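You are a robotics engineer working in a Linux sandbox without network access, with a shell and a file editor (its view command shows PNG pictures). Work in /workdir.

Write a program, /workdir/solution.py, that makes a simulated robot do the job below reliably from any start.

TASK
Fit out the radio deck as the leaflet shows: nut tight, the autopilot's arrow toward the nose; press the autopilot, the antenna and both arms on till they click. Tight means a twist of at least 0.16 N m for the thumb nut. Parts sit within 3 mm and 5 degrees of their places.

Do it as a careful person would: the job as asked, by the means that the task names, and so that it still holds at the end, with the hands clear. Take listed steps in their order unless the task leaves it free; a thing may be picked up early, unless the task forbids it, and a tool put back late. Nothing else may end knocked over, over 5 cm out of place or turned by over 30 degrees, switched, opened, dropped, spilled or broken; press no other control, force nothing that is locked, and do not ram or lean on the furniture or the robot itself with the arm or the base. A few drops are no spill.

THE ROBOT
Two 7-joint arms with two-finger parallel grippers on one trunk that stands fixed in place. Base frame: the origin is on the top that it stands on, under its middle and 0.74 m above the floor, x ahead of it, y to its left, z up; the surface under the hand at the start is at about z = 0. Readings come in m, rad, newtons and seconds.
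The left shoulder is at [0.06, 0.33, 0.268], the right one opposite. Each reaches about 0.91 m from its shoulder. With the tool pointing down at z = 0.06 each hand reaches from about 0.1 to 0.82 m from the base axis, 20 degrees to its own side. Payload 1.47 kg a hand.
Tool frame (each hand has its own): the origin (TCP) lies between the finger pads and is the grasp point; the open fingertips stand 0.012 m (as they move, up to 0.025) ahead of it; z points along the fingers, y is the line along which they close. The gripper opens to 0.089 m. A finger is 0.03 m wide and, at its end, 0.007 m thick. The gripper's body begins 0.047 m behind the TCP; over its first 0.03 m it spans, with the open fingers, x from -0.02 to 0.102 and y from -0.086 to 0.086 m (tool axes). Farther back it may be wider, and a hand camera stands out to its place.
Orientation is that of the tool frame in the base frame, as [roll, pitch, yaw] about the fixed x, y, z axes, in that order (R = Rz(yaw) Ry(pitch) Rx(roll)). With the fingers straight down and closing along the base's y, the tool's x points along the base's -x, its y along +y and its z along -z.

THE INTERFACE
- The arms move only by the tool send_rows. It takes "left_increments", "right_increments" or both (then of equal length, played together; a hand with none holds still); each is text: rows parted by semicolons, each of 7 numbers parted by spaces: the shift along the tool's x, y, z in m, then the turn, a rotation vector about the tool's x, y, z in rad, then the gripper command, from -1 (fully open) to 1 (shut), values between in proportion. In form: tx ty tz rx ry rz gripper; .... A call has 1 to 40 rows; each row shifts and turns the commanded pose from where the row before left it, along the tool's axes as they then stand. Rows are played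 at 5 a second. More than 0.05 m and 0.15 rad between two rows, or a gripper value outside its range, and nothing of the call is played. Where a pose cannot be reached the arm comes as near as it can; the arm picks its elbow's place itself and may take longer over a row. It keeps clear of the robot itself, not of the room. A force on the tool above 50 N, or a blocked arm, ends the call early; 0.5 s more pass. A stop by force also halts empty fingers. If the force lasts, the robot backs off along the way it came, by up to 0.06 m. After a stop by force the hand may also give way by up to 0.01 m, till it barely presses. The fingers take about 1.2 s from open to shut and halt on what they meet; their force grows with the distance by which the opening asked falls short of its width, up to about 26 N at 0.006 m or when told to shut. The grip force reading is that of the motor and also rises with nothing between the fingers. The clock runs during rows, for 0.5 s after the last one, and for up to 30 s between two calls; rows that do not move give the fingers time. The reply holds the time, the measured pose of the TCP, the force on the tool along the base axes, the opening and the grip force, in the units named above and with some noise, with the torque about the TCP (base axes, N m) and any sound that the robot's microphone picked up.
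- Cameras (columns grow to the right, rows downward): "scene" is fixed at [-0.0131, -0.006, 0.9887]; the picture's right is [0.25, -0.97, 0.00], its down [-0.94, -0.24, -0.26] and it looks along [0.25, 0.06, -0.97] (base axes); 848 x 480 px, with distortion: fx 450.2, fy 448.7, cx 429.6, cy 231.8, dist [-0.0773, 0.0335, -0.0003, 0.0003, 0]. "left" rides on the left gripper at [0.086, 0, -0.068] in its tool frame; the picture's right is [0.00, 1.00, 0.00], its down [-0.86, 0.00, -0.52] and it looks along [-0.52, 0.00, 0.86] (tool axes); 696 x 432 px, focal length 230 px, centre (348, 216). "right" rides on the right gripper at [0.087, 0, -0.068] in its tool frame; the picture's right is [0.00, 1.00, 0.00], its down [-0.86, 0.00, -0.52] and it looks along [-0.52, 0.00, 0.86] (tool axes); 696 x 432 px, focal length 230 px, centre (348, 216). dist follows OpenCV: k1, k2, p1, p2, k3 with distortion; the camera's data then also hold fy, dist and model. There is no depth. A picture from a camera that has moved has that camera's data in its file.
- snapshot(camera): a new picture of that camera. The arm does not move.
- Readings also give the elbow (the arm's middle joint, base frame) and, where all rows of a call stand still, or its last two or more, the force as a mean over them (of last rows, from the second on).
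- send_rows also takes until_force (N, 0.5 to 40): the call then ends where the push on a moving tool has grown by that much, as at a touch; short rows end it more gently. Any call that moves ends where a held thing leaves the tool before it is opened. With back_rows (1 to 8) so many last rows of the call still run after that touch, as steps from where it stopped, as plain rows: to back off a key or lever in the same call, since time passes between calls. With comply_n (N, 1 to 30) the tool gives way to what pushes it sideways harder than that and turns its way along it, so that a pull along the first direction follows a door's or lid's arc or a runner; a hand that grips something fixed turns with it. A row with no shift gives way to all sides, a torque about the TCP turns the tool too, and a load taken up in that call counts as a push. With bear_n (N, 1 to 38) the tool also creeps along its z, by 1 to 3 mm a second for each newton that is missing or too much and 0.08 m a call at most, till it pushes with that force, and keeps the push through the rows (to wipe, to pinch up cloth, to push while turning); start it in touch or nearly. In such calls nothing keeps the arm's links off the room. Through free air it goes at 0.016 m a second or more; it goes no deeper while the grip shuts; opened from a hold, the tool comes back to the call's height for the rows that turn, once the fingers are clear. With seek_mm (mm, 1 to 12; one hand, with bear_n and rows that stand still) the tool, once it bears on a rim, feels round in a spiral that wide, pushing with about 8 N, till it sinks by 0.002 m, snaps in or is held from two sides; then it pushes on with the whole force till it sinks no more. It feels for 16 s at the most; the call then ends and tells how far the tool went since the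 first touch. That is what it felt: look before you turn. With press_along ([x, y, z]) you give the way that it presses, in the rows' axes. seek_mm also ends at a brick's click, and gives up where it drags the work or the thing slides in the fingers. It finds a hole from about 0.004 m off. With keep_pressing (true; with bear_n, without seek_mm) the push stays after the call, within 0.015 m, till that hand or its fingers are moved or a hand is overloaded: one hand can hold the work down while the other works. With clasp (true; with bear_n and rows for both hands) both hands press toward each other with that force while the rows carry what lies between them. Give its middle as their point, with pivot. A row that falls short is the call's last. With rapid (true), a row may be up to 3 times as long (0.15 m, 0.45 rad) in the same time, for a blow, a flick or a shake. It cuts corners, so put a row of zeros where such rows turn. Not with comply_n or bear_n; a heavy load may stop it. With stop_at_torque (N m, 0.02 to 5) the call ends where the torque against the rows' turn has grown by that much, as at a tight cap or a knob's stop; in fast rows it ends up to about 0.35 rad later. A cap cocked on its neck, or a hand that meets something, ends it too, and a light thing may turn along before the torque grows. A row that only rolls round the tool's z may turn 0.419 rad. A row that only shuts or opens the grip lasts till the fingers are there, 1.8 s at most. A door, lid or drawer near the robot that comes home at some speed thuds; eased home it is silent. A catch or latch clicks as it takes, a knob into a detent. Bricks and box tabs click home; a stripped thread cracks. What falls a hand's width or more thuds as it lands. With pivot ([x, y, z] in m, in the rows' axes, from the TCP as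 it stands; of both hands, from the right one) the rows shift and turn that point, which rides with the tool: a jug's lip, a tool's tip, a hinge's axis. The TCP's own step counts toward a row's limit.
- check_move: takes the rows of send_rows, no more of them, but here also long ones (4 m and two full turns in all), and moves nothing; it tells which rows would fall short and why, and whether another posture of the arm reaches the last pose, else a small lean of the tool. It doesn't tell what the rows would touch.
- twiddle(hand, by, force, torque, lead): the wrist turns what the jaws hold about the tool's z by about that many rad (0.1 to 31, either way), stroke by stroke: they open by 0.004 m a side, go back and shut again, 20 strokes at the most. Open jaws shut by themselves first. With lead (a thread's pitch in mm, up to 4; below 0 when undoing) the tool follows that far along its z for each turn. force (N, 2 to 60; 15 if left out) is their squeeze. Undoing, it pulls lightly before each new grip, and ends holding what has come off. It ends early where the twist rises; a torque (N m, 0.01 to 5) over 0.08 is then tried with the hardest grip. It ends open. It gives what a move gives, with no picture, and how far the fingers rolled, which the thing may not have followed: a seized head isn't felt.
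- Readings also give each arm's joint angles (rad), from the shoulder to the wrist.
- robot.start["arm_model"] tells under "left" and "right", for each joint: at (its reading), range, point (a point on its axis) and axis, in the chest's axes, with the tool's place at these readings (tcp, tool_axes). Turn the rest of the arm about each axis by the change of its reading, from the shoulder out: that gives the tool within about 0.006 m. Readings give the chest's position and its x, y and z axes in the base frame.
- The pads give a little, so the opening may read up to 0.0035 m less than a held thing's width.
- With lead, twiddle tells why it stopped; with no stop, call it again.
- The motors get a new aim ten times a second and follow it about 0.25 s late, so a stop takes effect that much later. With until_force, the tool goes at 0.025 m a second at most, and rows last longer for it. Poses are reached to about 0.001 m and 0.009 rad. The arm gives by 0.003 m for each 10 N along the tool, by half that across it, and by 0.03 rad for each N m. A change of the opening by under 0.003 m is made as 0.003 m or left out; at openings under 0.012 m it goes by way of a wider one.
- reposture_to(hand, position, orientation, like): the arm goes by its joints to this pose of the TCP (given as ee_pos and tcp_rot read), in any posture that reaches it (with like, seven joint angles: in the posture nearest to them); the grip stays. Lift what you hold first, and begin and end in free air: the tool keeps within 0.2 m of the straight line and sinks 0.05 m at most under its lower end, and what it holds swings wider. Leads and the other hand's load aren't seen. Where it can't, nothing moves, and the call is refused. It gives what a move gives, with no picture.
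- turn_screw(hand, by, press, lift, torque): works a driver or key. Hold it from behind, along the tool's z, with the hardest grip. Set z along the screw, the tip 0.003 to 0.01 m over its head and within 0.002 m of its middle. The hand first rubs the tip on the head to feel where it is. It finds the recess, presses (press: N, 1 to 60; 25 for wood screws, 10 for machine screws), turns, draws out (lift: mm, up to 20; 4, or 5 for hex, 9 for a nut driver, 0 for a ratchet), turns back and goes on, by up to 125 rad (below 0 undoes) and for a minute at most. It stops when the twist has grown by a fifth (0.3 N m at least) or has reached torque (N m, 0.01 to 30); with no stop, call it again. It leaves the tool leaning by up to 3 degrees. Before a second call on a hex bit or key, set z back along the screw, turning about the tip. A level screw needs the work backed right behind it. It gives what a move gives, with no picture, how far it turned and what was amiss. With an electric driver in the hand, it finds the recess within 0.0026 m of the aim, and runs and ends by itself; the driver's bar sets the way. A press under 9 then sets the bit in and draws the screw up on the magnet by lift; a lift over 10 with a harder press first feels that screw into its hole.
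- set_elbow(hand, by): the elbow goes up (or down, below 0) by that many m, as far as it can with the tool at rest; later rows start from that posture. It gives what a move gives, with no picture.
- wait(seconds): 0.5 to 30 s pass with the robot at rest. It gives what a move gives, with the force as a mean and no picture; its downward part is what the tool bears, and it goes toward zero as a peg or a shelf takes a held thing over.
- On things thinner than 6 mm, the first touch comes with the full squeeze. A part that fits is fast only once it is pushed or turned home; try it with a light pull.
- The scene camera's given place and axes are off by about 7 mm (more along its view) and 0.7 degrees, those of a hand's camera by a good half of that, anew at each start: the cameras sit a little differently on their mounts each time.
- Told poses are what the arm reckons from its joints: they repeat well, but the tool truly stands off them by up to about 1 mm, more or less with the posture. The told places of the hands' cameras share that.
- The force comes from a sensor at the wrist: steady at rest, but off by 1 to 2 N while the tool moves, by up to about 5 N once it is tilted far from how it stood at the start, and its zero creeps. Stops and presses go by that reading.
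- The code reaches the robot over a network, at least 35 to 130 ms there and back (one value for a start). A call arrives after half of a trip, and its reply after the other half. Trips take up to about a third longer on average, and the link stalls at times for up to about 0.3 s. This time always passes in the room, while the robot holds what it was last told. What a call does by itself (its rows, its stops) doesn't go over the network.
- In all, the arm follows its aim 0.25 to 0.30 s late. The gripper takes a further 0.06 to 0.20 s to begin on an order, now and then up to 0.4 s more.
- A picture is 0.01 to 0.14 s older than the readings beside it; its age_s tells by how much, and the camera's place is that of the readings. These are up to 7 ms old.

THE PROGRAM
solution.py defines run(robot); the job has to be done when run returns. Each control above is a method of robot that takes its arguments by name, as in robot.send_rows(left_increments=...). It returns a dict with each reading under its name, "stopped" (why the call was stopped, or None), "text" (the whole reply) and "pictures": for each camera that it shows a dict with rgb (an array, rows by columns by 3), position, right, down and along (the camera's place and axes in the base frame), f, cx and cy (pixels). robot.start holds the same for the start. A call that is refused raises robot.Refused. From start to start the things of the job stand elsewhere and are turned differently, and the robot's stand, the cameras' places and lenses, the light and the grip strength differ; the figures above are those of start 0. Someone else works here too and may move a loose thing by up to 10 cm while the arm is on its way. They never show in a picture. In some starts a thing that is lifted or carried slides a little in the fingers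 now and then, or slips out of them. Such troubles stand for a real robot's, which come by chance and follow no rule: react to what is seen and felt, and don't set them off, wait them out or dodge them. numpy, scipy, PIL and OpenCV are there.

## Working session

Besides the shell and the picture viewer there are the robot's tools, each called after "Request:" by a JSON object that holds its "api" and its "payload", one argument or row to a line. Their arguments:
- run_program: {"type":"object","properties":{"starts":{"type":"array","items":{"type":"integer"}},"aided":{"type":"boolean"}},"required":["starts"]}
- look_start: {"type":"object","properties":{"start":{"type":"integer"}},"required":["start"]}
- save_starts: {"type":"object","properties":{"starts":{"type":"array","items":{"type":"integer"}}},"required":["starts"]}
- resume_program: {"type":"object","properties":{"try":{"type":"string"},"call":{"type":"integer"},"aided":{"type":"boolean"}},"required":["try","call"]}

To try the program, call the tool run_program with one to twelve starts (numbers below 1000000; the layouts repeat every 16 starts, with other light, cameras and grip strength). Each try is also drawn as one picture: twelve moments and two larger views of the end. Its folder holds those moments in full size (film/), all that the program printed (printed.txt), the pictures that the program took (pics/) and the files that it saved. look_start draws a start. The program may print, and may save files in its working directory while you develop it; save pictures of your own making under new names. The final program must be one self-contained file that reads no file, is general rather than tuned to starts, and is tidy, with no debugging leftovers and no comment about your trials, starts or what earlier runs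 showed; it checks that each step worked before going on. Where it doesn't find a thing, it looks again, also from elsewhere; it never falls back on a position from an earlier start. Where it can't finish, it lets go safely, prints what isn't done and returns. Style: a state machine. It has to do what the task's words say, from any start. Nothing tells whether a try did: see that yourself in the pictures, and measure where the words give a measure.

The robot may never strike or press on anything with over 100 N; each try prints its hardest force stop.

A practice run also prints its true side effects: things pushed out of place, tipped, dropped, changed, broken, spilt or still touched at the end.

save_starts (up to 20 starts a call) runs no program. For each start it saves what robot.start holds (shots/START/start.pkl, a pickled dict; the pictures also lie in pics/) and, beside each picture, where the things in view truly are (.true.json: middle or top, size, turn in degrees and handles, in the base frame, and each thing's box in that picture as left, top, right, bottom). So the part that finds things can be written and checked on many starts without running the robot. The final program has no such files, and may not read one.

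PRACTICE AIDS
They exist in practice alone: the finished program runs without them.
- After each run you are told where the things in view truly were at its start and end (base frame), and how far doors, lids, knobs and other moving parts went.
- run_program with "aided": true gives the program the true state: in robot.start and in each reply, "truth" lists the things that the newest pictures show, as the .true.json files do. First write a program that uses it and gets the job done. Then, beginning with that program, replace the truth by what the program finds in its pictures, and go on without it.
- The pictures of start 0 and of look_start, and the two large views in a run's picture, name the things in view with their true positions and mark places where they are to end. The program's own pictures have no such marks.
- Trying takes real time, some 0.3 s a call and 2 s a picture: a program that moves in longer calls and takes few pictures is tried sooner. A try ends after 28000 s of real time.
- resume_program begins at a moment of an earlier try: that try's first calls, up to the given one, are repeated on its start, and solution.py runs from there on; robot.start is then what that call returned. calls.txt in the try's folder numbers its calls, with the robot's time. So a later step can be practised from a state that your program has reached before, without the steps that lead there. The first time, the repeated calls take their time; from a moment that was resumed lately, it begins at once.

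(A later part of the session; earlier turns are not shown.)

```bash
cd /workdir && ls && wc -l src/*.py && cat src/a_head.py src/b_geom.py src/c_things.py
```

```text
__pycache__
build.py
dev
devtools.py
devwrap.py
lib.py
old
pics
py
runs
shots
solution.py
src
start0
util.py
view
    8 src/a_head.py
  188 src/b_geom.py
  173 src/c_things.py
  114 src/d_view.py
  121 src/e_edges.py
  128 src/f_arm.py
  113 src/g_find.py
  845 total
import functools
import warnings

import cv2
import numpy as np
from scipy import ndimage
from scipy.spatial.transform import Rotation

# ---------------------------------------------------------------- geometry

X, Y, Z = np.eye(3)
rad = np.radians


def unit(v):
    return np.asarray(v, float) / np.linalg.norm(v)


def skew(v):
    return np.array([[0, -v[2], v[1]], [v[2], 0, -v[0]], [-v[1], v[0], 0]])


def turn(vector):
    """Rotation matrix of a rotation vector."""
    angle = np.linalg.norm(vector)
    if angle < 1e-12:
        return np.eye(3)
    k = skew(np.asarray(vector) / angle)
    return np.eye(3) + np.sin(angle) * k + (1 - np.cos(angle)) * k @ k


def turn_vector(matrix):
    return Rotation.from_matrix(matrix).as_rotvec()


def pose(place=(0, 0, 0), axes=None):
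    t = np.eye(4)
    t[:3, 3] = place
    if axes is not None:
        t[:3, :3] = axes
    return t


def flat_pose(x, y, yaw, z=0.0):
    return pose((x, y, z), turn(Z * yaw))


def twist(v):
    """Pose of three shifts and a rotation vector."""
    return pose(v[:3], turn(v[3:6]))


def inverse(t):
    return pose(-t[:3, :3].T @ t[:3, 3], t[:3, :3].T)


def apply(t, points):
    return np.asarray(points) @ t[:3, :3].T + t[:3, 3]


def shifted(t, by):
    return pose(by) @ t


def wrap(angle):
    return (angle + np.pi) % (2 * np.pi) - np.pi


def angle_between(a, b):
    return float(np.arccos(np.clip(unit(a) @ unit(b), -1, 1)))


def rectangle(sx, sy, cx=0.0, cy=0.0):
    return np.array([(-1, -1), (1, -1), (1, 1), (-1, 1)]) * (sx / 2, sy / 2) + (cx, cy)


def circle(diameter, cx=0.0, cy=0.0, sides=20):
    a = np.arange(sides) * 2 * np.pi / sides
    return np.c_[np.cos(a), np.sin(a)] * diameter / 2 * 1.008 + (cx, cy)


class Solid:
    """A convex body of one colour through outlines at given heights, in mm; a mark is a thin patch on a face."""

    def __init__(self, colour, layers, axes=(0, 1, 2), mark=False):
        rings = np.array([np.c_[outline, np.full(len(outline), z)] for outline, z in layers]) / 1000
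        self.rings = rings[:, :, np.argsort(axes)]
        self.colour, self.mark = colour, mark
        self.corners = self.rings.reshape(-1, 3)
        low, high = self.rings[:-1], self.rings[1:]
        sides = np.cross(np.roll(high, -1, 1) - low, high - np.roll(low, -1, 1))
        lids = [np.cross(r - r.mean(0), np.roll(r, -1, 0) - r.mean(0)).sum(0) for r in self.rings[[0, -1]]]
        normals = np.vstack([sides.reshape(-1, 3), lids])
        anchors = np.vstack([low.reshape(-1, 3), self.rings[[0, -1], 0]])
        normals *= np.sign(((anchors - self.corners.mean(0)) * normals).sum(1))[:, None]
        self.normals = normals / np.linalg.norm(normals, axis=1)[:, None]
        self.offsets = (self.normals * anchors).sum(1)
        count = self.rings.shape[1]
        walls = self.normals[:-2].reshape(-1, count, 3)
        bands = np.concatenate([np.tile(self.normals[-2], (1, count, 1)), walls, np.tile(self.normals[-1], (1, count, 1))])
        around = np.stack([self.rings, np.roll(self.rings, -1, 1), bands[:-1], bands[1:]], 2)
        upright = np.stack([low, high, walls, np.roll(walls, 1, 1)], 2)
        self.edges = around[-1] if mark else np.concatenate([around, upright]).reshape(-1, 4, 3)


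def prism(colour, outline, z0, z1, axes=(0, 1, 2)):
    return Solid(colour, [(outline, z0), (outline, z1)], axes)


def mark(colour, outline, z, side=1, axes=(0, 1, 2)):
    return Solid(colour, [(outline, z - 0.05 * side), (outline, z + 0.05 * side)], axes, mark=True)


def block(colour, sx, sy, profile, cx=0.0, cy=0.0):
    """A box whose profile lists heights and how far the walls are drawn in there."""
    return Solid(colour, [(rectangle(sx - 2 * k, sy - 2 * k, cx, cy), z) for z, k in profile])


def lathe(colour, profile, cx=0.0, cy=0.0, sides=20):
    """A round body whose profile lists heights and diameters."""
    return Solid(colour, [(circle(d, cx, cy, sides), z) for z, d in profile])


class Shape:
    """A union of convex solids."""

    def __init__(self, solids):
        self.solids = solids
        self.normals = np.vstack([s.normals for s in solids])
        self.offsets = np.concatenate([s.offsets for s in solids])
        counts = [len(s.offsets) for s in solids]
        self.first = np.cumsum([0] + counts[:-1])
        self.colours = np.array([s.colour for s in solids])
        self.edges = np.concatenate([s.edges for s in solids])
        self.corners = np.vstack([s.corners for s in solids if not s.mark] or [solids[0].corners])
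        self.middle = (self.corners.min(0) + self.corners.max(0)) / 2
        self.radius = np.linalg.norm(self.corners - self.middle, axis=1).max()
        self.centres = np.array([s.corners.mean(0) for s in solids])
        self.radii = np.array([np.linalg.norm(s.corners - c, axis=1).max() for s, c in zip(solids, self.centres)])

    def cast(self, eye, rays):
        """First hits of rays from the eye: the multiple of each ray, the colour and the normal there."""
        depth = np.full(len(rays), np.inf)
        colour = np.full(len(rays), NOTHING)
        normal = np.zeros((len(rays), 3))
        directions = rays / np.sqrt((rays ** 2).sum(1))[:, None]

        def passing(index, centre, radius):
            tangent = ((centre - eye) ** 2).sum() - radius ** 2
            return index[directions[index] @ (centre - eye) > np.sqrt(tangent)] if tangent > 0 else index

        near = passing(np.arange(len(rays)), self.middle, self.radius)
        for solid, centre, radius in zip(self.solids, self.centres, self.radii):
            index = passing(near, centre, radius)
            if not len(index):
                continue
            slope = rays[index] @ solid.normals.T
            slope[slope == 0] = 1e-12
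            t = (solid.offsets - solid.normals @ eye) / slope
            entries = np.where(slope < 0, t, -np.inf)
            enter = entries.max(1)
            hit = (enter < np.where(slope > 0, t, np.inf).min(1)) & (enter > 0) & (enter < depth[index])
            index = index[hit]
            depth[index], colour[index] = enter[hit], solid.colour
            normal[index] = solid.normals[entries[hit].argmax(1)]
        return depth, colour, normal

    def gap(self, points):
        """Distance of each point from the shape (a lower bound; below zero inside)."""
        heights = points @ self.normals.T - self.offsets
        return np.maximum.reduceat(heights, self.first, axis=1).min(1)

    def skin(self, spacing):
        """Evenly spread points on the outside, with their normals (as long as the area that each stands for) and colours."""
        low, high = self.corners.min(0), self.corners.max(0)
        counts = np.maximum(np.round((high - low) / spacing), 2).astype(int)
        cell, pieces = (high - low) / counts, []
        for axis in range(3):
            lines = [[self.middle[k]] if k == axis else low[k] + cell[k] * (np.arange(counts[k]) + 0.5) for k in range(3)]
            grid = np.stack(np.meshgrid(*lines), -1).reshape(-1, 3)
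            for side in (-50, 50):
                eye = self.middle + side * np.eye(3)[axis]
                depth, colour, normal = self.cast(eye, grid - eye)
                hit = np.isfinite(depth) & (np.abs(normal).argmax(1) == axis)
                area = cell.prod() / cell[axis] / np.abs(normal[hit, axis])
                pieces.append((eye + depth[hit, None] * (grid[hit] - eye), normal[hit] * area[:, None], colour[hit]))
        return [np.concatenate(column) for column in zip(*pieces)]

    def cloud(self):
        """Points on the faces and edges, dense enough to keep a finger out."""
        spacing = 0.015 if self.radius > 0.2 else 0.004
        lines = [np.linspace(a, b, int(2 * np.linalg.norm(b - a) / spacing) + 2)
                 for s in self.solids if not s.mark for a, b in s.edges[:, :2]]
        points = np.vstack([self.skin(spacing)[0], *lines])
        return points[np.unique(np.round(points / (0.35 * spacing)), axis=0, return_index=True)[1]]
# ---------------------------------------------------------------- the things, in mm

# Each colour is told relative to the table's, in logarithms: brightness, red against blue and green against magenta.
NOTHING, UNKNOWN, TABLE, BROWN, PAPER, WOOD, CHAR, GREY, SKY, BLUE, RED, ORANGE, BLACK, WHITE, STEEL, GOLD = range(16)
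TONES = np.array([  # mean, spread
    [(0, 0, 0), (9, 9, 9)], [(-1, 0, 0), (9, 9, 9)],
    [(-0.05, 0, 0), (0.22, 0.022, 0.01)], [(-0.3, 0.56, 0), (0.15, 0.05, 0.02)],
    [(0.25, 0.09, -0.03), (0.22, 0.03, 0.015)], [(0.15, 0.34, 0.04), (0.2, 0.045, 0.018)],
    [(-1.2, 0.15, 0), (0.4, 0.18, 0.04)], [(-0.65, -0.03, -0.05), (0.32, 0.04, 0.017)],
    [(-0.55, -0.85, -0.03), (0.2, 0.13, 0.035)], [(-0.75, -0.6, -0.1), (0.35, 0.17, 0.03)],
    [(-0.75, 1.15, -0.47), (0.4, 0.33, 0.11)], [(-0.45, 0.85, -0.08), (0.45, 0.27, 0.045)],
    [(-0.95, 0.01, -0.04), (0.38, 0.04, 0.02)], [(0.28, 0.055, -0.032), (0.28, 0.035, 0.015)],
    [(-0.05, 0.13, -0.02), (0.3, 0.09, 0.025)], [(-0.25, 0.65, 0.1), (0.4, 0.3, 0.1)]])
TONE_OF_LOGS = np.array([(1 / 3, 1, -0.5), (1 / 3, 0, 1), (1 / 3, -1, -0.5)], np.float32)
PALETTE = 125 * np.exp(TONES[:, 0] @ np.linalg.inv(TONE_OF_LOGS))

DECK_TOP = 34.7
SLOTS, STUD_X, SPLINE_X, AUTOPILOT_Y, BATTERY_Y, SOCKET_Y = (28, -28), -9, 10, 84, 144, 202


def cradle(y, length, width, height):
    """Two U-shaped walls on the deck that face each other."""
    outlines = [rectangle(4, width, s * (length - 4) / 2, y) for s in (-1, 1)]
    outlines += [rectangle(15, 4, s * (length - 15) / 2, y + r * (width - 4) / 2) for s in (-1, 1) for r in (-1, 1)]
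    return [prism(GREY, outline, DECK_TOP, DECK_TOP + height) for outline in outlines]


def deck_shape():
    """The origin lies on the table between the slots, y points to the nose and x to the splines' side."""
    top = DECK_TOP
    outline = np.array([(-48, -55), (48, -55), (48, 190), (34, 230), (-34, 230), (-48, 190)])
    plate = prism(CHAR, outline, top - 4.8, top - 0.1)
    plate.edges = plate.edges[:len(outline)]
    solids = [plate, mark(WOOD, outline, top - 0.1), prism(SKY, rectangle(44, 30, 0, AUTOPILOT_Y), top, top + 1.4),
              lathe(STEEL, [(top, 12), (top + 7.4, 12)], STUD_X), lathe(STEEL, [(top, 6), (top + 30.4, 6)], STUD_X, 0, 12),
              lathe(GREY, [(top, 25.7), (top + 2.3, 25.7)], 0, SOCKET_Y),
              lathe(GREY, [(top, 17.8), (top + 20.4, 17.8)], 0, SOCKET_Y), mark(BLACK, circle(10.1, 0, SOCKET_Y), top + 20.4)]
    solids += [mark(CHAR, rectangle(40.7, 20.7, 0, y), top) for y in SLOTS]
    for y in (-52, 57, 180):
        for support in (prism(UNKNOWN, rectangle(128, 18, 0, y), 0, 3), prism(CHAR, rectangle(95, 6, 0, y), 3, top - 4.8)):
            support.edges = support.edges[:0]
            solids.append(support)
    return Shape(solids + cradle(AUTOPILOT_Y, 58.8, 44.8, 6.2) + cradle(BATTERY_Y, 79, 43, 8.2))


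def fingertip(opening):
    """How far the fingertips stand ahead of the TCP, in m."""
    return np.interp(opening, [0.011, 0.022, 0.033, 0.04, 0.056, 0.071, 0.089],
                     [0.0247, 0.0246, 0.0239, 0.0232, 0.0209, 0.017, 0.0113])


def gripper_shape(opening):
    """What a hand's camera sees of its own gripper, in the tool's frame."""
    half, tip = opening * 500, fingertip(opening) * 1000

    def blade(x, end, r):
        return np.array([(-x, tip - 39), (x, tip - 39), (x, end - r), (x - r, end), (r - x, end), (-x, end - r)])

    layers = [(blade(14.8, tip - 0.5, 2), 0, 2), (blade(15.9, tip, 2), 2, 7.2), (blade(8.5, tip - 7, 4), 7.2, 14),
              (rectangle(30, 50, 0, tip - 62), 2, 42)]
    fingers = [prism(UNKNOWN, outline, s * (half + a), s * (half + b), (0, 2, 1)) for outline, a, b in layers for s in (-1, 1)]
    return Shape(fingers + [prism(UNKNOWN, rectangle(44, 116), -120, -57)])


def servo_shape():
    label = mark(WHITE, rectangle(30, 17, 0, 14), -10, -1, (0, 2, 1))
    return Shape([block(BLUE, 40, 20, [(0, 1.4), (1.4, 0), (35.4, 0), (36.3, 0.9)]), prism(BLUE, rectangle(54, 19), 26.2, 28.7),
                  lathe(BLUE, [(36.3, 13), (38.3, 13)], SPLINE_X),
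                  lathe(GOLD, [(38.3, 5.4), (44, 5.4), (44.8, 4)], SPLINE_X, 0, 12), label])


def bar_shape():
    lips = [block(RED, 4, 13, [(0, 0.8), (0.8, 0), (6, 0)], s * 41) for s in (-1, 1)]
    hole = circle(6.6, sides=12)
    return Shape([prism(RED, rectangle(86, 13), 6, 12.8), mark(CHAR, hole, 12.8), mark(CHAR, hole, 6, -1), *lips])


def nut_shape():
    return Shape([lathe(BLACK, [(0, 13), (0.6, 14), (9, 14)]), lathe(BLACK, [(9, 25.3), (20, 25.3)])])


def servo_arm_shape():
    plate = np.array([(-18, -3.5), (0, -6), (18, -3.5), (18, 3.5), (0, 6), (-18, 3.5)])
    return Shape([lathe(WHITE, [(0, 11), (0.5, 12), (6, 12)]), prism(WHITE, plate, 6, 10)])


def battery_shape():
    return Shape([block(ORANGE, 70, 34, [(0, 1.8), (1.8, 0), (18.2, 0), (20, 1.8)]), mark(GREY, rectangle(60, 27), 20)])


def autopilot_shape():
    arrow = [mark(WHITE, np.array([(-11.3, 1.5), (11.3, 1.5), (0, 14.5)]), 17), mark(WHITE, rectangle(9, 15, 0, -6), 17)]
    return Shape([block(BLACK, 50, 36, [(0, 1.3), (1.3, 0), (15.7, 0), (17, 1.3)]), *arrow])


def antenna_shape():
    return Shape([lathe(BLACK, [(0, 7.6), (1, 9.6), (44, 9.6)], sides=12),
                  lathe(WHITE, [(44, 37.8), (45.6, 42), (54.2, 42), (57.7, 37.2)], sides=24)])


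def strip_shape():
    pegs = [lathe(GREY, [(8, 9), (13.9, 9)], x, 0, 12) for x in (-54, 0, 54)]
    return Shape([prism(GREY, rectangle(144, 40), 0, 8), *pegs])


def holder_shape():
    return Shape([lathe(GREY, [(0, 48), (3, 48)], sides=24), lathe(GREY, [(3, 17), (19.5, 17)])])


def board_shape():
    """A leaflet that leans back; the origin is the middle of its foot and x points behind it."""
    return Shape([Solid(PAPER, [(rectangle(4, 420, 2), 0), (rectangle(4, 420, 137), 265)])])


class Kind:
    """A sort of thing.

    downs are the directions that can point down while it lies still, and turns tells how often it looks the same in a
    turn about its z. A pinch is two opposite flats for the jaws: the axis across them, their middle and the size of
    the box that they span.
    """

    def __init__(self, name, shape, colour, turns=1, downs=(), pinches=(), count=1):
        self.name, self.shape, self.colour, self.count = name, shape, colour, count
        self.symmetries = [flat_pose(0, 0, 2 * np.pi * k / turns) for k in range(turns)]
        self.round = turns > 2
        self.rests = [self.rest(down) for down in [(0, 0, -1), *downs]]
        self.pinches = [(axis, np.array(middle) / 1000, np.array(size) / 1000) for axis, middle, size in pinches]
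        self.skin = shape.skin(shape.radius / 7)
        points, _, colours = self.skin
        self.anchor = points[colours == colour].mean(0)

    def rest(self, down):
        """The pose in which the thing lies on the table with that direction down."""
        across = np.cross(down, -Z)
        axes = turn((unit(across) if across.any() else Y) * angle_between(down, -Z))
        return pose(-Z * (self.shape.corners @ axes[2]).min(), axes)


class Thing:
    """One thing of a kind, where it was last seen (None while that is unknown)."""

    def __init__(self, kind, place=None):
        self.kind, self.shape, self.pose = kind, kind.shape, place


BOX_FACES = [(0, 1, 0), (0, -1, 0), (1, 0, 0), (-1, 0, 0), (0, 0, 1)]
DECK = Kind('deck', deck_shape(), WOOD)
BOARD = Kind('leaflet', board_shape(), PAPER)
STRIP = Kind('peg strip', strip_shape(), GREY, 2)
HOLDER = Kind('antenna holder', holder_shape(), GREY, 24)
SERVO = Kind('servo', servo_shape(), BLUE, 1, [(0, 1, 0), (0, -1, 0), (25, 0, -7), (-25, 0, -7), (-8.5, 0, 27)],
             [(1, (0, 0, 18.4), (38, 20, 34)), (0, (0, 0, 27.45), (54, 18, 2))], count=2)
BAR = Kind('clamp bar', bar_shape(), RED, 2, [(0, 1, 0), (1, 0, 0), (0, 0, 1)],
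           [(1, (0, 0, 9.4), (84, 13, 6)), (2, (0, 0, 9.4), (76, 12, 6.8))])
NUT = Kind('thumb nut', nut_shape(), BLACK, 24, [(1, 0, 0), (9, 0, -5.3), (0, 0, 1)], [(1, (0, 0, 14.5), (2, 25.3, 10))])
SERVO_ARM = Kind('servo arm', servo_arm_shape(), WHITE, 2, [(0, 0, 1), (0.14, 1, 0), (-0.14, 1, 0)],
                 [(1, (0, 0, 5.2), (2, 12, 9.2)), (0, (0, 0, 8), (36, 6.5, 3.5))], count=2)
SERVO_ARM.rests.insert(0, pose((0, 0, 0.014)))
BATTERY = Kind('battery', battery_shape(), ORANGE, 2, BOX_FACES[::2],
               [(1, (0, 0, 10), (68, 34, 16.4)), (0, (0, 0, 10), (70, 32, 16.4))])
AUTOPILOT = Kind('autopilot', autopilot_shape(), BLACK, 1, BOX_FACES,
                 [(1, (0, 0, 8.5), (48, 36, 14.4)), (0, (0, 0, 8.5), (50, 34, 14.4))])
ANTENNA = Kind('antenna', antenna_shape(), WHITE, 24, [(1, 0, 0), (45, 0, -16.8), (0, 0, 1)], [(1, (0, 0, 49.9), (2, 42, 8.6))])
LOOSE = [STRIP, BATTERY, BAR, SERVO, ANTENNA, AUTOPILOT, HOLDER, SERVO_ARM, NUT]


def stand_shape(shoulders):
    """The arms' bases and the camera's mast."""
    solids = [lathe(UNKNOWN, [(0, 70), (900, 70)], sides=12), lathe(UNKNOWN, [(0, 120), (45, 120)], sides=12)]
    for x, y, z in np.array(shoulders) * 1000:
        solids += [lathe(UNKNOWN, [(0, 130), (15, 130)], x, y, 12), lathe(UNKNOWN, [(0, 100), (z, 100)], x, y, 12)]
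    return Shape(solids)
```

```bash
cd /workdir && cat src/d_view.py src/e_edges.py
```

```text
# ---------------------------------------------------------------- pictures

def camera_pose(picture):
    return pose(picture['position'], turn(turn_vector(np.c_[picture['right'], picture['down'], picture['along']])))


class View:
    """A picture of a hand's camera, and what is known to stand in it."""

    def __init__(self, picture, arm):
        self.rgb = picture['rgb'].astype(np.float32)
        self.f, self.centre = picture['f'], np.array([picture['cx'], picture['cy']]) - 0.5
        self.told, self.arm, self.gripper = camera_pose(picture), arm, gripper_shape(arm.opening)
        self.tool = self.told @ inverse(arm.mount)
        grey = self.rgb.mean(2)
        self.size = np.array(grey.shape[::-1])
        self.grain = max(0.6, 1.5 * np.median(np.abs(grey - cv2.blur(grey, (3, 3)))))
        self.coarse_rays = self.rays(np.mgrid[0:self.size[1]:2, 0:self.size[0]:2][::-1].reshape(2, -1).T + 0.5)
        self.expect([])
        self.likeness = self.compare_colours()

    @property
    def pose(self):
        return self.told @ self.arm.mount_error

    def project(self, points):
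        return points[..., :2] / np.maximum(points[..., 2:], 1e-3) * self.f + self.centre

    def rays(self, pixels):
        return np.c_[(pixels - self.centre) / self.f, np.ones(len(pixels))]

    def inside(self, pixels, margin):
        return ((pixels > margin) & (pixels < self.size - 1 - margin)).all(-1)

    def sample(self, pixels):
        return cv2.remap(self.rgb, pixels.astype(np.float32), None, cv2.INTER_CUBIC, borderMode=cv2.BORDER_REPLICATE)

    def compare_colours(self):
        """For each colour and pixel, 1 where no other colour fits better, falling to 0."""
        smooth = cv2.GaussianBlur(self.rgb, (0, 0), 0.7) + 8
        tones = np.log(smooth) @ TONE_OF_LOGS
        ground = apply(self.pose, self.coarse_rays * np.minimum(self.depth, 9)[:, None])
        bench = (self.backdrop == TABLE) & (np.abs(ground[:, 0] - 0.28) < 0.2) & (np.abs(ground[:, 1] - 0.2) < 0.5)
        samples = tones[::2, ::2].reshape(-1, 3)[bench]
        table = np.median(samples, 0) if self.arm.table_tone is None else self.arm.table_tone
        for _ in range(3):
            alike = samples[(np.abs(samples - table) < (0.6, 0.04, 0.02)).all(1)]
            table = np.median(alike, 0) if len(alike) > 1000 else table
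        if self.arm.table_tone is None:
            self.arm.table_tone = table
        noise = np.array([0, 0.5, 0.4], np.float32) * np.float32(self.grain) / smooth.mean(2, keepdims=True)
        odds = []
        for mean, spread in TONES[TABLE:].astype(np.float32):
            variance = spread ** 2 + noise ** 2
            distance = ((tones - (table + mean)) ** 2 / variance) @ np.ones(3, np.float32)
            odds.append(-3.5 * np.log1p(distance / 4) - 0.5 * np.log(variance[..., 0] * variance[..., 1] * variance[..., 2]))
        odds = np.array(odds)
        likeness = np.clip(1.15 + (odds - np.maximum(odds.max(0), 2)) / 3.5, 0, 1)
        return np.concatenate([np.zeros_like(likeness[:2]), likeness]).astype(np.float16)

    def expect(self, things):
        """Lets the picture's backdrop be the table, the gripper and these things."""
        sink = -self.coarse_rays @ self.pose[2, :3]
        self.depth = np.where(sink > 1e-3, self.pose[2, 3] / np.maximum(sink, 1e-3), np.inf)
        self.backdrop = np.where(sink > 1e-3, TABLE, NOTHING)
        self.scene = []
        self.add(self.gripper, self.tool)
        for thing in things:
            self.add(thing.shape, thing.pose)

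    def add(self, shape, place):
        t = inverse(self.pose) @ place
        depth, colour, _ = shape.cast(inverse(t)[:3, 3], self.coarse_rays @ t[:3, :3])
        nearer = depth < self.depth
        if nearer.any():
            self.depth[nearer], self.backdrop[nearer] = depth[nearer], colour[nearer]
            self.scene.append((shape, t))

    def behind(self, points):
        """For points in the camera's frame: their pixels, the backdrop's colour there and whether they are in sight."""
        pixels = self.project(points)
        column, row = np.moveaxis(np.clip(pixels + 0.5, 0, self.size - 1).astype(int), -1, 0)
        cell = row // 2 * (self.size[0] // 2) + column // 2
        in_sight = self.inside(pixels, 1) & (points[..., 2] > 0.02) & (points[..., 2] * 0.98 - 0.002 < self.depth[cell])
        return row, column, self.backdrop[cell], in_sight

    def evidence(self, points, colours):
        """How much better these colours explain the picture at the points than the backdrop does, and what is in sight."""
        row, column, backdrop, in_sight = self.behind(points)
        rival = np.maximum(self.likeness[backdrop, row, column].astype(np.float32), 0.35)
        return (self.likeness[colours, row, column] - rival) * in_sight, in_sight

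    def rate(self, skin, places):
        """The evidence, in pixels, for a thing with this skin at each of the places."""
        points, normals, colours = skin
        t = (inverse(self.pose) @ places).astype(np.float32)
        axes = t[:, :3, :3].transpose(0, 2, 1)
        seen = points.astype(np.float32) @ axes + t[:, None, :3, 3]
        area = -np.einsum('nmk,nmk->nm', normals.astype(np.float32) @ axes, seen) / np.maximum(seen[..., 2], 0.02) ** 3
        return (self.evidence(seen, colours)[0] * np.maximum(area, 0)).sum(1) * self.f ** 2

    def weigh(self, shape, place):
        """The same, pixel by pixel, for one place; also how many pixels are in sight and how many there could be."""
        t = inverse(self.pose) @ place
        corners = self.project(apply(t, shape.corners))
        low, high = np.maximum(corners.min(0), -100), np.minimum(corners.max(0), self.size + 100)
        if (high <= low).any() or apply(t, shape.middle)[2] < 0.03:
            return np.zeros(3)
        stride = int(np.sqrt((high - low).prod() / 4000)) + 1
        rays = self.rays(np.mgrid[int(low[0]):high[0] + 1:stride, int(low[1]):high[1] + 1:stride].reshape(2, -1).T)
        depth, colour, _ = cast_scene([(shape, t)], rays)
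        hit = np.isfinite(depth)
        gain, in_sight = self.evidence(rays[hit] * depth[hit, None], colour[hit])
        return np.array([gain.sum(), in_sight.sum(), hit.sum()]) * stride ** 2
# ---------------------------------------------------------------- fitting shapes to the edges in pictures

def cast_scene(scene, rays):
    """Casts rays from the origin at a list of (shape, pose in the camera's frame)."""
    depth, colour, normal = np.full(len(rays), np.inf), np.full(len(rays), NOTHING), np.zeros((len(rays), 3))
    for shape, t in scene:
        d, c, n = shape.cast(-t[:3, :3].T @ t[:3, 3], rays @ t[:3, :3])
        nearer = d < depth
        depth[nearer], colour[nearer], normal[nearer] = d[nearer], c[nearer], n[nearer] @ t[:3, :3].T
    return depth, colour, normal


class Outline:
    """Points on the edges of a shape that a picture should show, and where the picture has those edges."""

    def __init__(self, view, shape, t, others=(), spacing=3.0):
        self.view = view
        a, b, na, nb = shape.edges.transpose(1, 0, 2)
        eye = -t[:3, :3].T @ t[:3, 3]
        front_a, front_b = ((eye - a) * na).sum(1) > 0, ((eye - a) * nb).sum(1) > 0
        ca, cb = apply(t, a), apply(t, b)
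        use = (front_a != front_b) | (front_a & ((na * nb).sum(1) < 0.5))
        use = np.flatnonzero(use & (ca[:, 2] > 0.01) & (cb[:, 2] > 0.01))
        lengths = np.minimum(np.linalg.norm(view.project(ca[use]) - view.project(cb[use]), axis=1), 900)
        ends = np.cumsum(lengths)
        at = np.arange(spacing / 2, ends[-1] if len(ends) else 0, spacing)
        k = np.searchsorted(ends, at)
        self.edge, self.share = use[k], ((ends[k] - at) / lengths[k])[:, None]
        self.points = self.on(shape)
        seen = apply(t, self.points)
        self.pixels = view.project(seen)
        tangent = view.project(seen + 1e-3 * (cb - ca)[self.edge]) - self.pixels
        self.normals = tangent[:, ::-1] * (1, -1) / np.linalg.norm(tangent, axis=1)[:, None]
        self.keep(view.inside(self.pixels, 4))
        probes = self.pixels + np.array([-2.4, -0.3, 0.3, 2.4])[:, None, None] * self.normals
        depth, colour, normal = cast_scene([(shape, t), *others], view.rays(probes.reshape(-1, 2)))
        depth, colour, normal = np.minimum(depth, 9).reshape(4, -1), colour.reshape(4, -1), normal.reshape(4, -1, 3)
        own = apply(t, self.points)[:, 2]
        unhidden = np.maximum(depth[1], depth[2]) > own - 0.002
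        unhidden &= np.minimum(depth[1], depth[2]) > own - 0.004
        step = np.abs(depth[1] - depth[2]) > 0.004
        crease = (normal[1] * normal[2]).sum(1) < 0.6
        alone = (colour[0] == colour[1]) & (colour[2] == colour[3]) & (colour != UNKNOWN).all(0)
        self.contrast = PALETTE[colour[2]] - PALETTE[colour[1]]
        self.sides = colour[1:3].T
        self.keep(unhidden & alone & ((colour[1] != colour[2]) | step | crease))

    def on(self, shape):
        a, b = shape.edges[self.edge, 0], shape.edges[self.edge, 1]
        return a * self.share + b * (1 - self.share)

    def keep(self, mask):
        for name, value in list(vars(self).items()):
            if name != 'view':
                setattr(self, name, value[mask])

    def search(self, t, reach):
        """Looks across each edge, within reach (pixels) of where the pose t puts it, for the picture's edge."""
        pixels = self.view.project(apply(t, self.points))
        if not len(pixels):
            self.found, self.weights = pixels, np.zeros(0)
            return
        steps = np.arange(-reach - 1.5, reach + 1.6, 0.5)
        tangents = self.normals[:, ::-1] * (1, -1)
        line = pixels[:, None] + steps[:, None] * self.normals[:, None]
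        profile = sum(self.view.sample(line + k * tangents[:, None]) for k in (-1, 0, 1)) / 3
        slope = (profile[:, 4:] + profile[:, 3:-1] - profile[:, 1:-3] - profile[:, :-4]) / 3
        steps = steps[2:-2]
        strength = np.linalg.norm(slope, axis=2)
        size = np.linalg.norm(self.contrast, axis=1)
        agreement = (slope * self.contrast[:, None]).sum(2) / (strength * size[:, None] + 1e-6)
        known = (size > 45) & (self.sides != NOTHING).all(1)
        liking = np.where(known[:, None], np.clip(0.45 + agreement, 0.08, 1), np.clip(0.85 + 0.3 * agreement, 0, 1))
        peak = (strength[:, 1:-1] >= strength[:, :-2]) & (strength[:, 1:-1] > strength[:, 2:])
        merit = np.sqrt(strength) * liking * np.exp(-0.5 * (steps / (0.7 * reach + 0.5)) ** 2)
        best = (merit[:, 1:-1] * peak).argmax(1)
        rows = np.arange(len(best))
        low, top, high = (strength[rows, best + k] for k in range(3))
        offset = steps[best + 1] + 0.25 * np.clip((high - low) / np.maximum(2 * top - low - high, 1e-6), -1, 1)
        self.found = pixels + offset[:, None] * self.normals
        clarity = np.maximum(top - 1.5 * self.view.grain, 0)
        self.weights = peak[rows, best] * liking[rows, best + 1] * clarity / (clarity + 4 * self.view.grain)

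    def misses(self, t, points=None):
        seen = self.view.project(apply(t, self.points if points is None else points))
        return ((seen - self.found) * self.normals).sum(1)

    def support(self, t):
        """How many points on the edges between different colours the picture bears out, and how many there are."""
        plain = self.sides[:, 0] != self.sides[:, 1]
        good = (np.abs(self.misses(t)) < 1.0) & (self.weights > 0.15)
        return good[plain].sum(), plain.sum()


def fit(targets, spread, reaches, spacing=3.0):
    """Finds the parameters with which shapes lie on the edges of pictures.

    Each target is (view, shape, placing, others): placing(parameters) is the shape's pose in the camera's frame and
    others(parameters) what else stands there. The parameters are expected to be zero, give or take the spread.
    Returns them, their covariance and each target's support (good points, all points).
    """
    spread = np.asarray(spread, float)
    x = np.zeros(len(spread))
    nudges = np.eye(len(x)) * 1e-5
    for k, reach in enumerate(reaches):
        if k < 2 or k == len(reaches) - 2:
            outlines = [Outline(view, shape, placing(x), others(x), spacing) for view, shape, placing, others in targets]
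        slopes = []
        for outline, (_, _, placing, _) in zip(outlines, targets):
            outline.search(placing(x), reach)
            base = outline.misses(placing(x))
            slopes.append(np.column_stack([base] + [(outline.misses(placing(x + n)) - base) / 1e-5 for n in nudges]))
        slopes, sure = np.vstack(slopes), np.concatenate([o.weights for o in outlines])
        base, jacobian = slopes[:, 0], slopes[:, 1:]
        step = np.zeros(len(x))
        for width in np.geomspace(reach, max(0.25 * reach, 0.45), 6):
            weights = sure / (1 + ((base + jacobian @ step) / width) ** 2) ** 2
            normal = jacobian.T @ (weights[:, None] * jacobian) + np.diag(spread ** -2)
            step = -np.linalg.solve(normal, jacobian.T @ (weights * base) + x / spread ** 2)
        x = x + step
    return x, np.linalg.inv(normal), np.array([o.support(t[2](x)) for o, t in zip(outlines, targets)])
```

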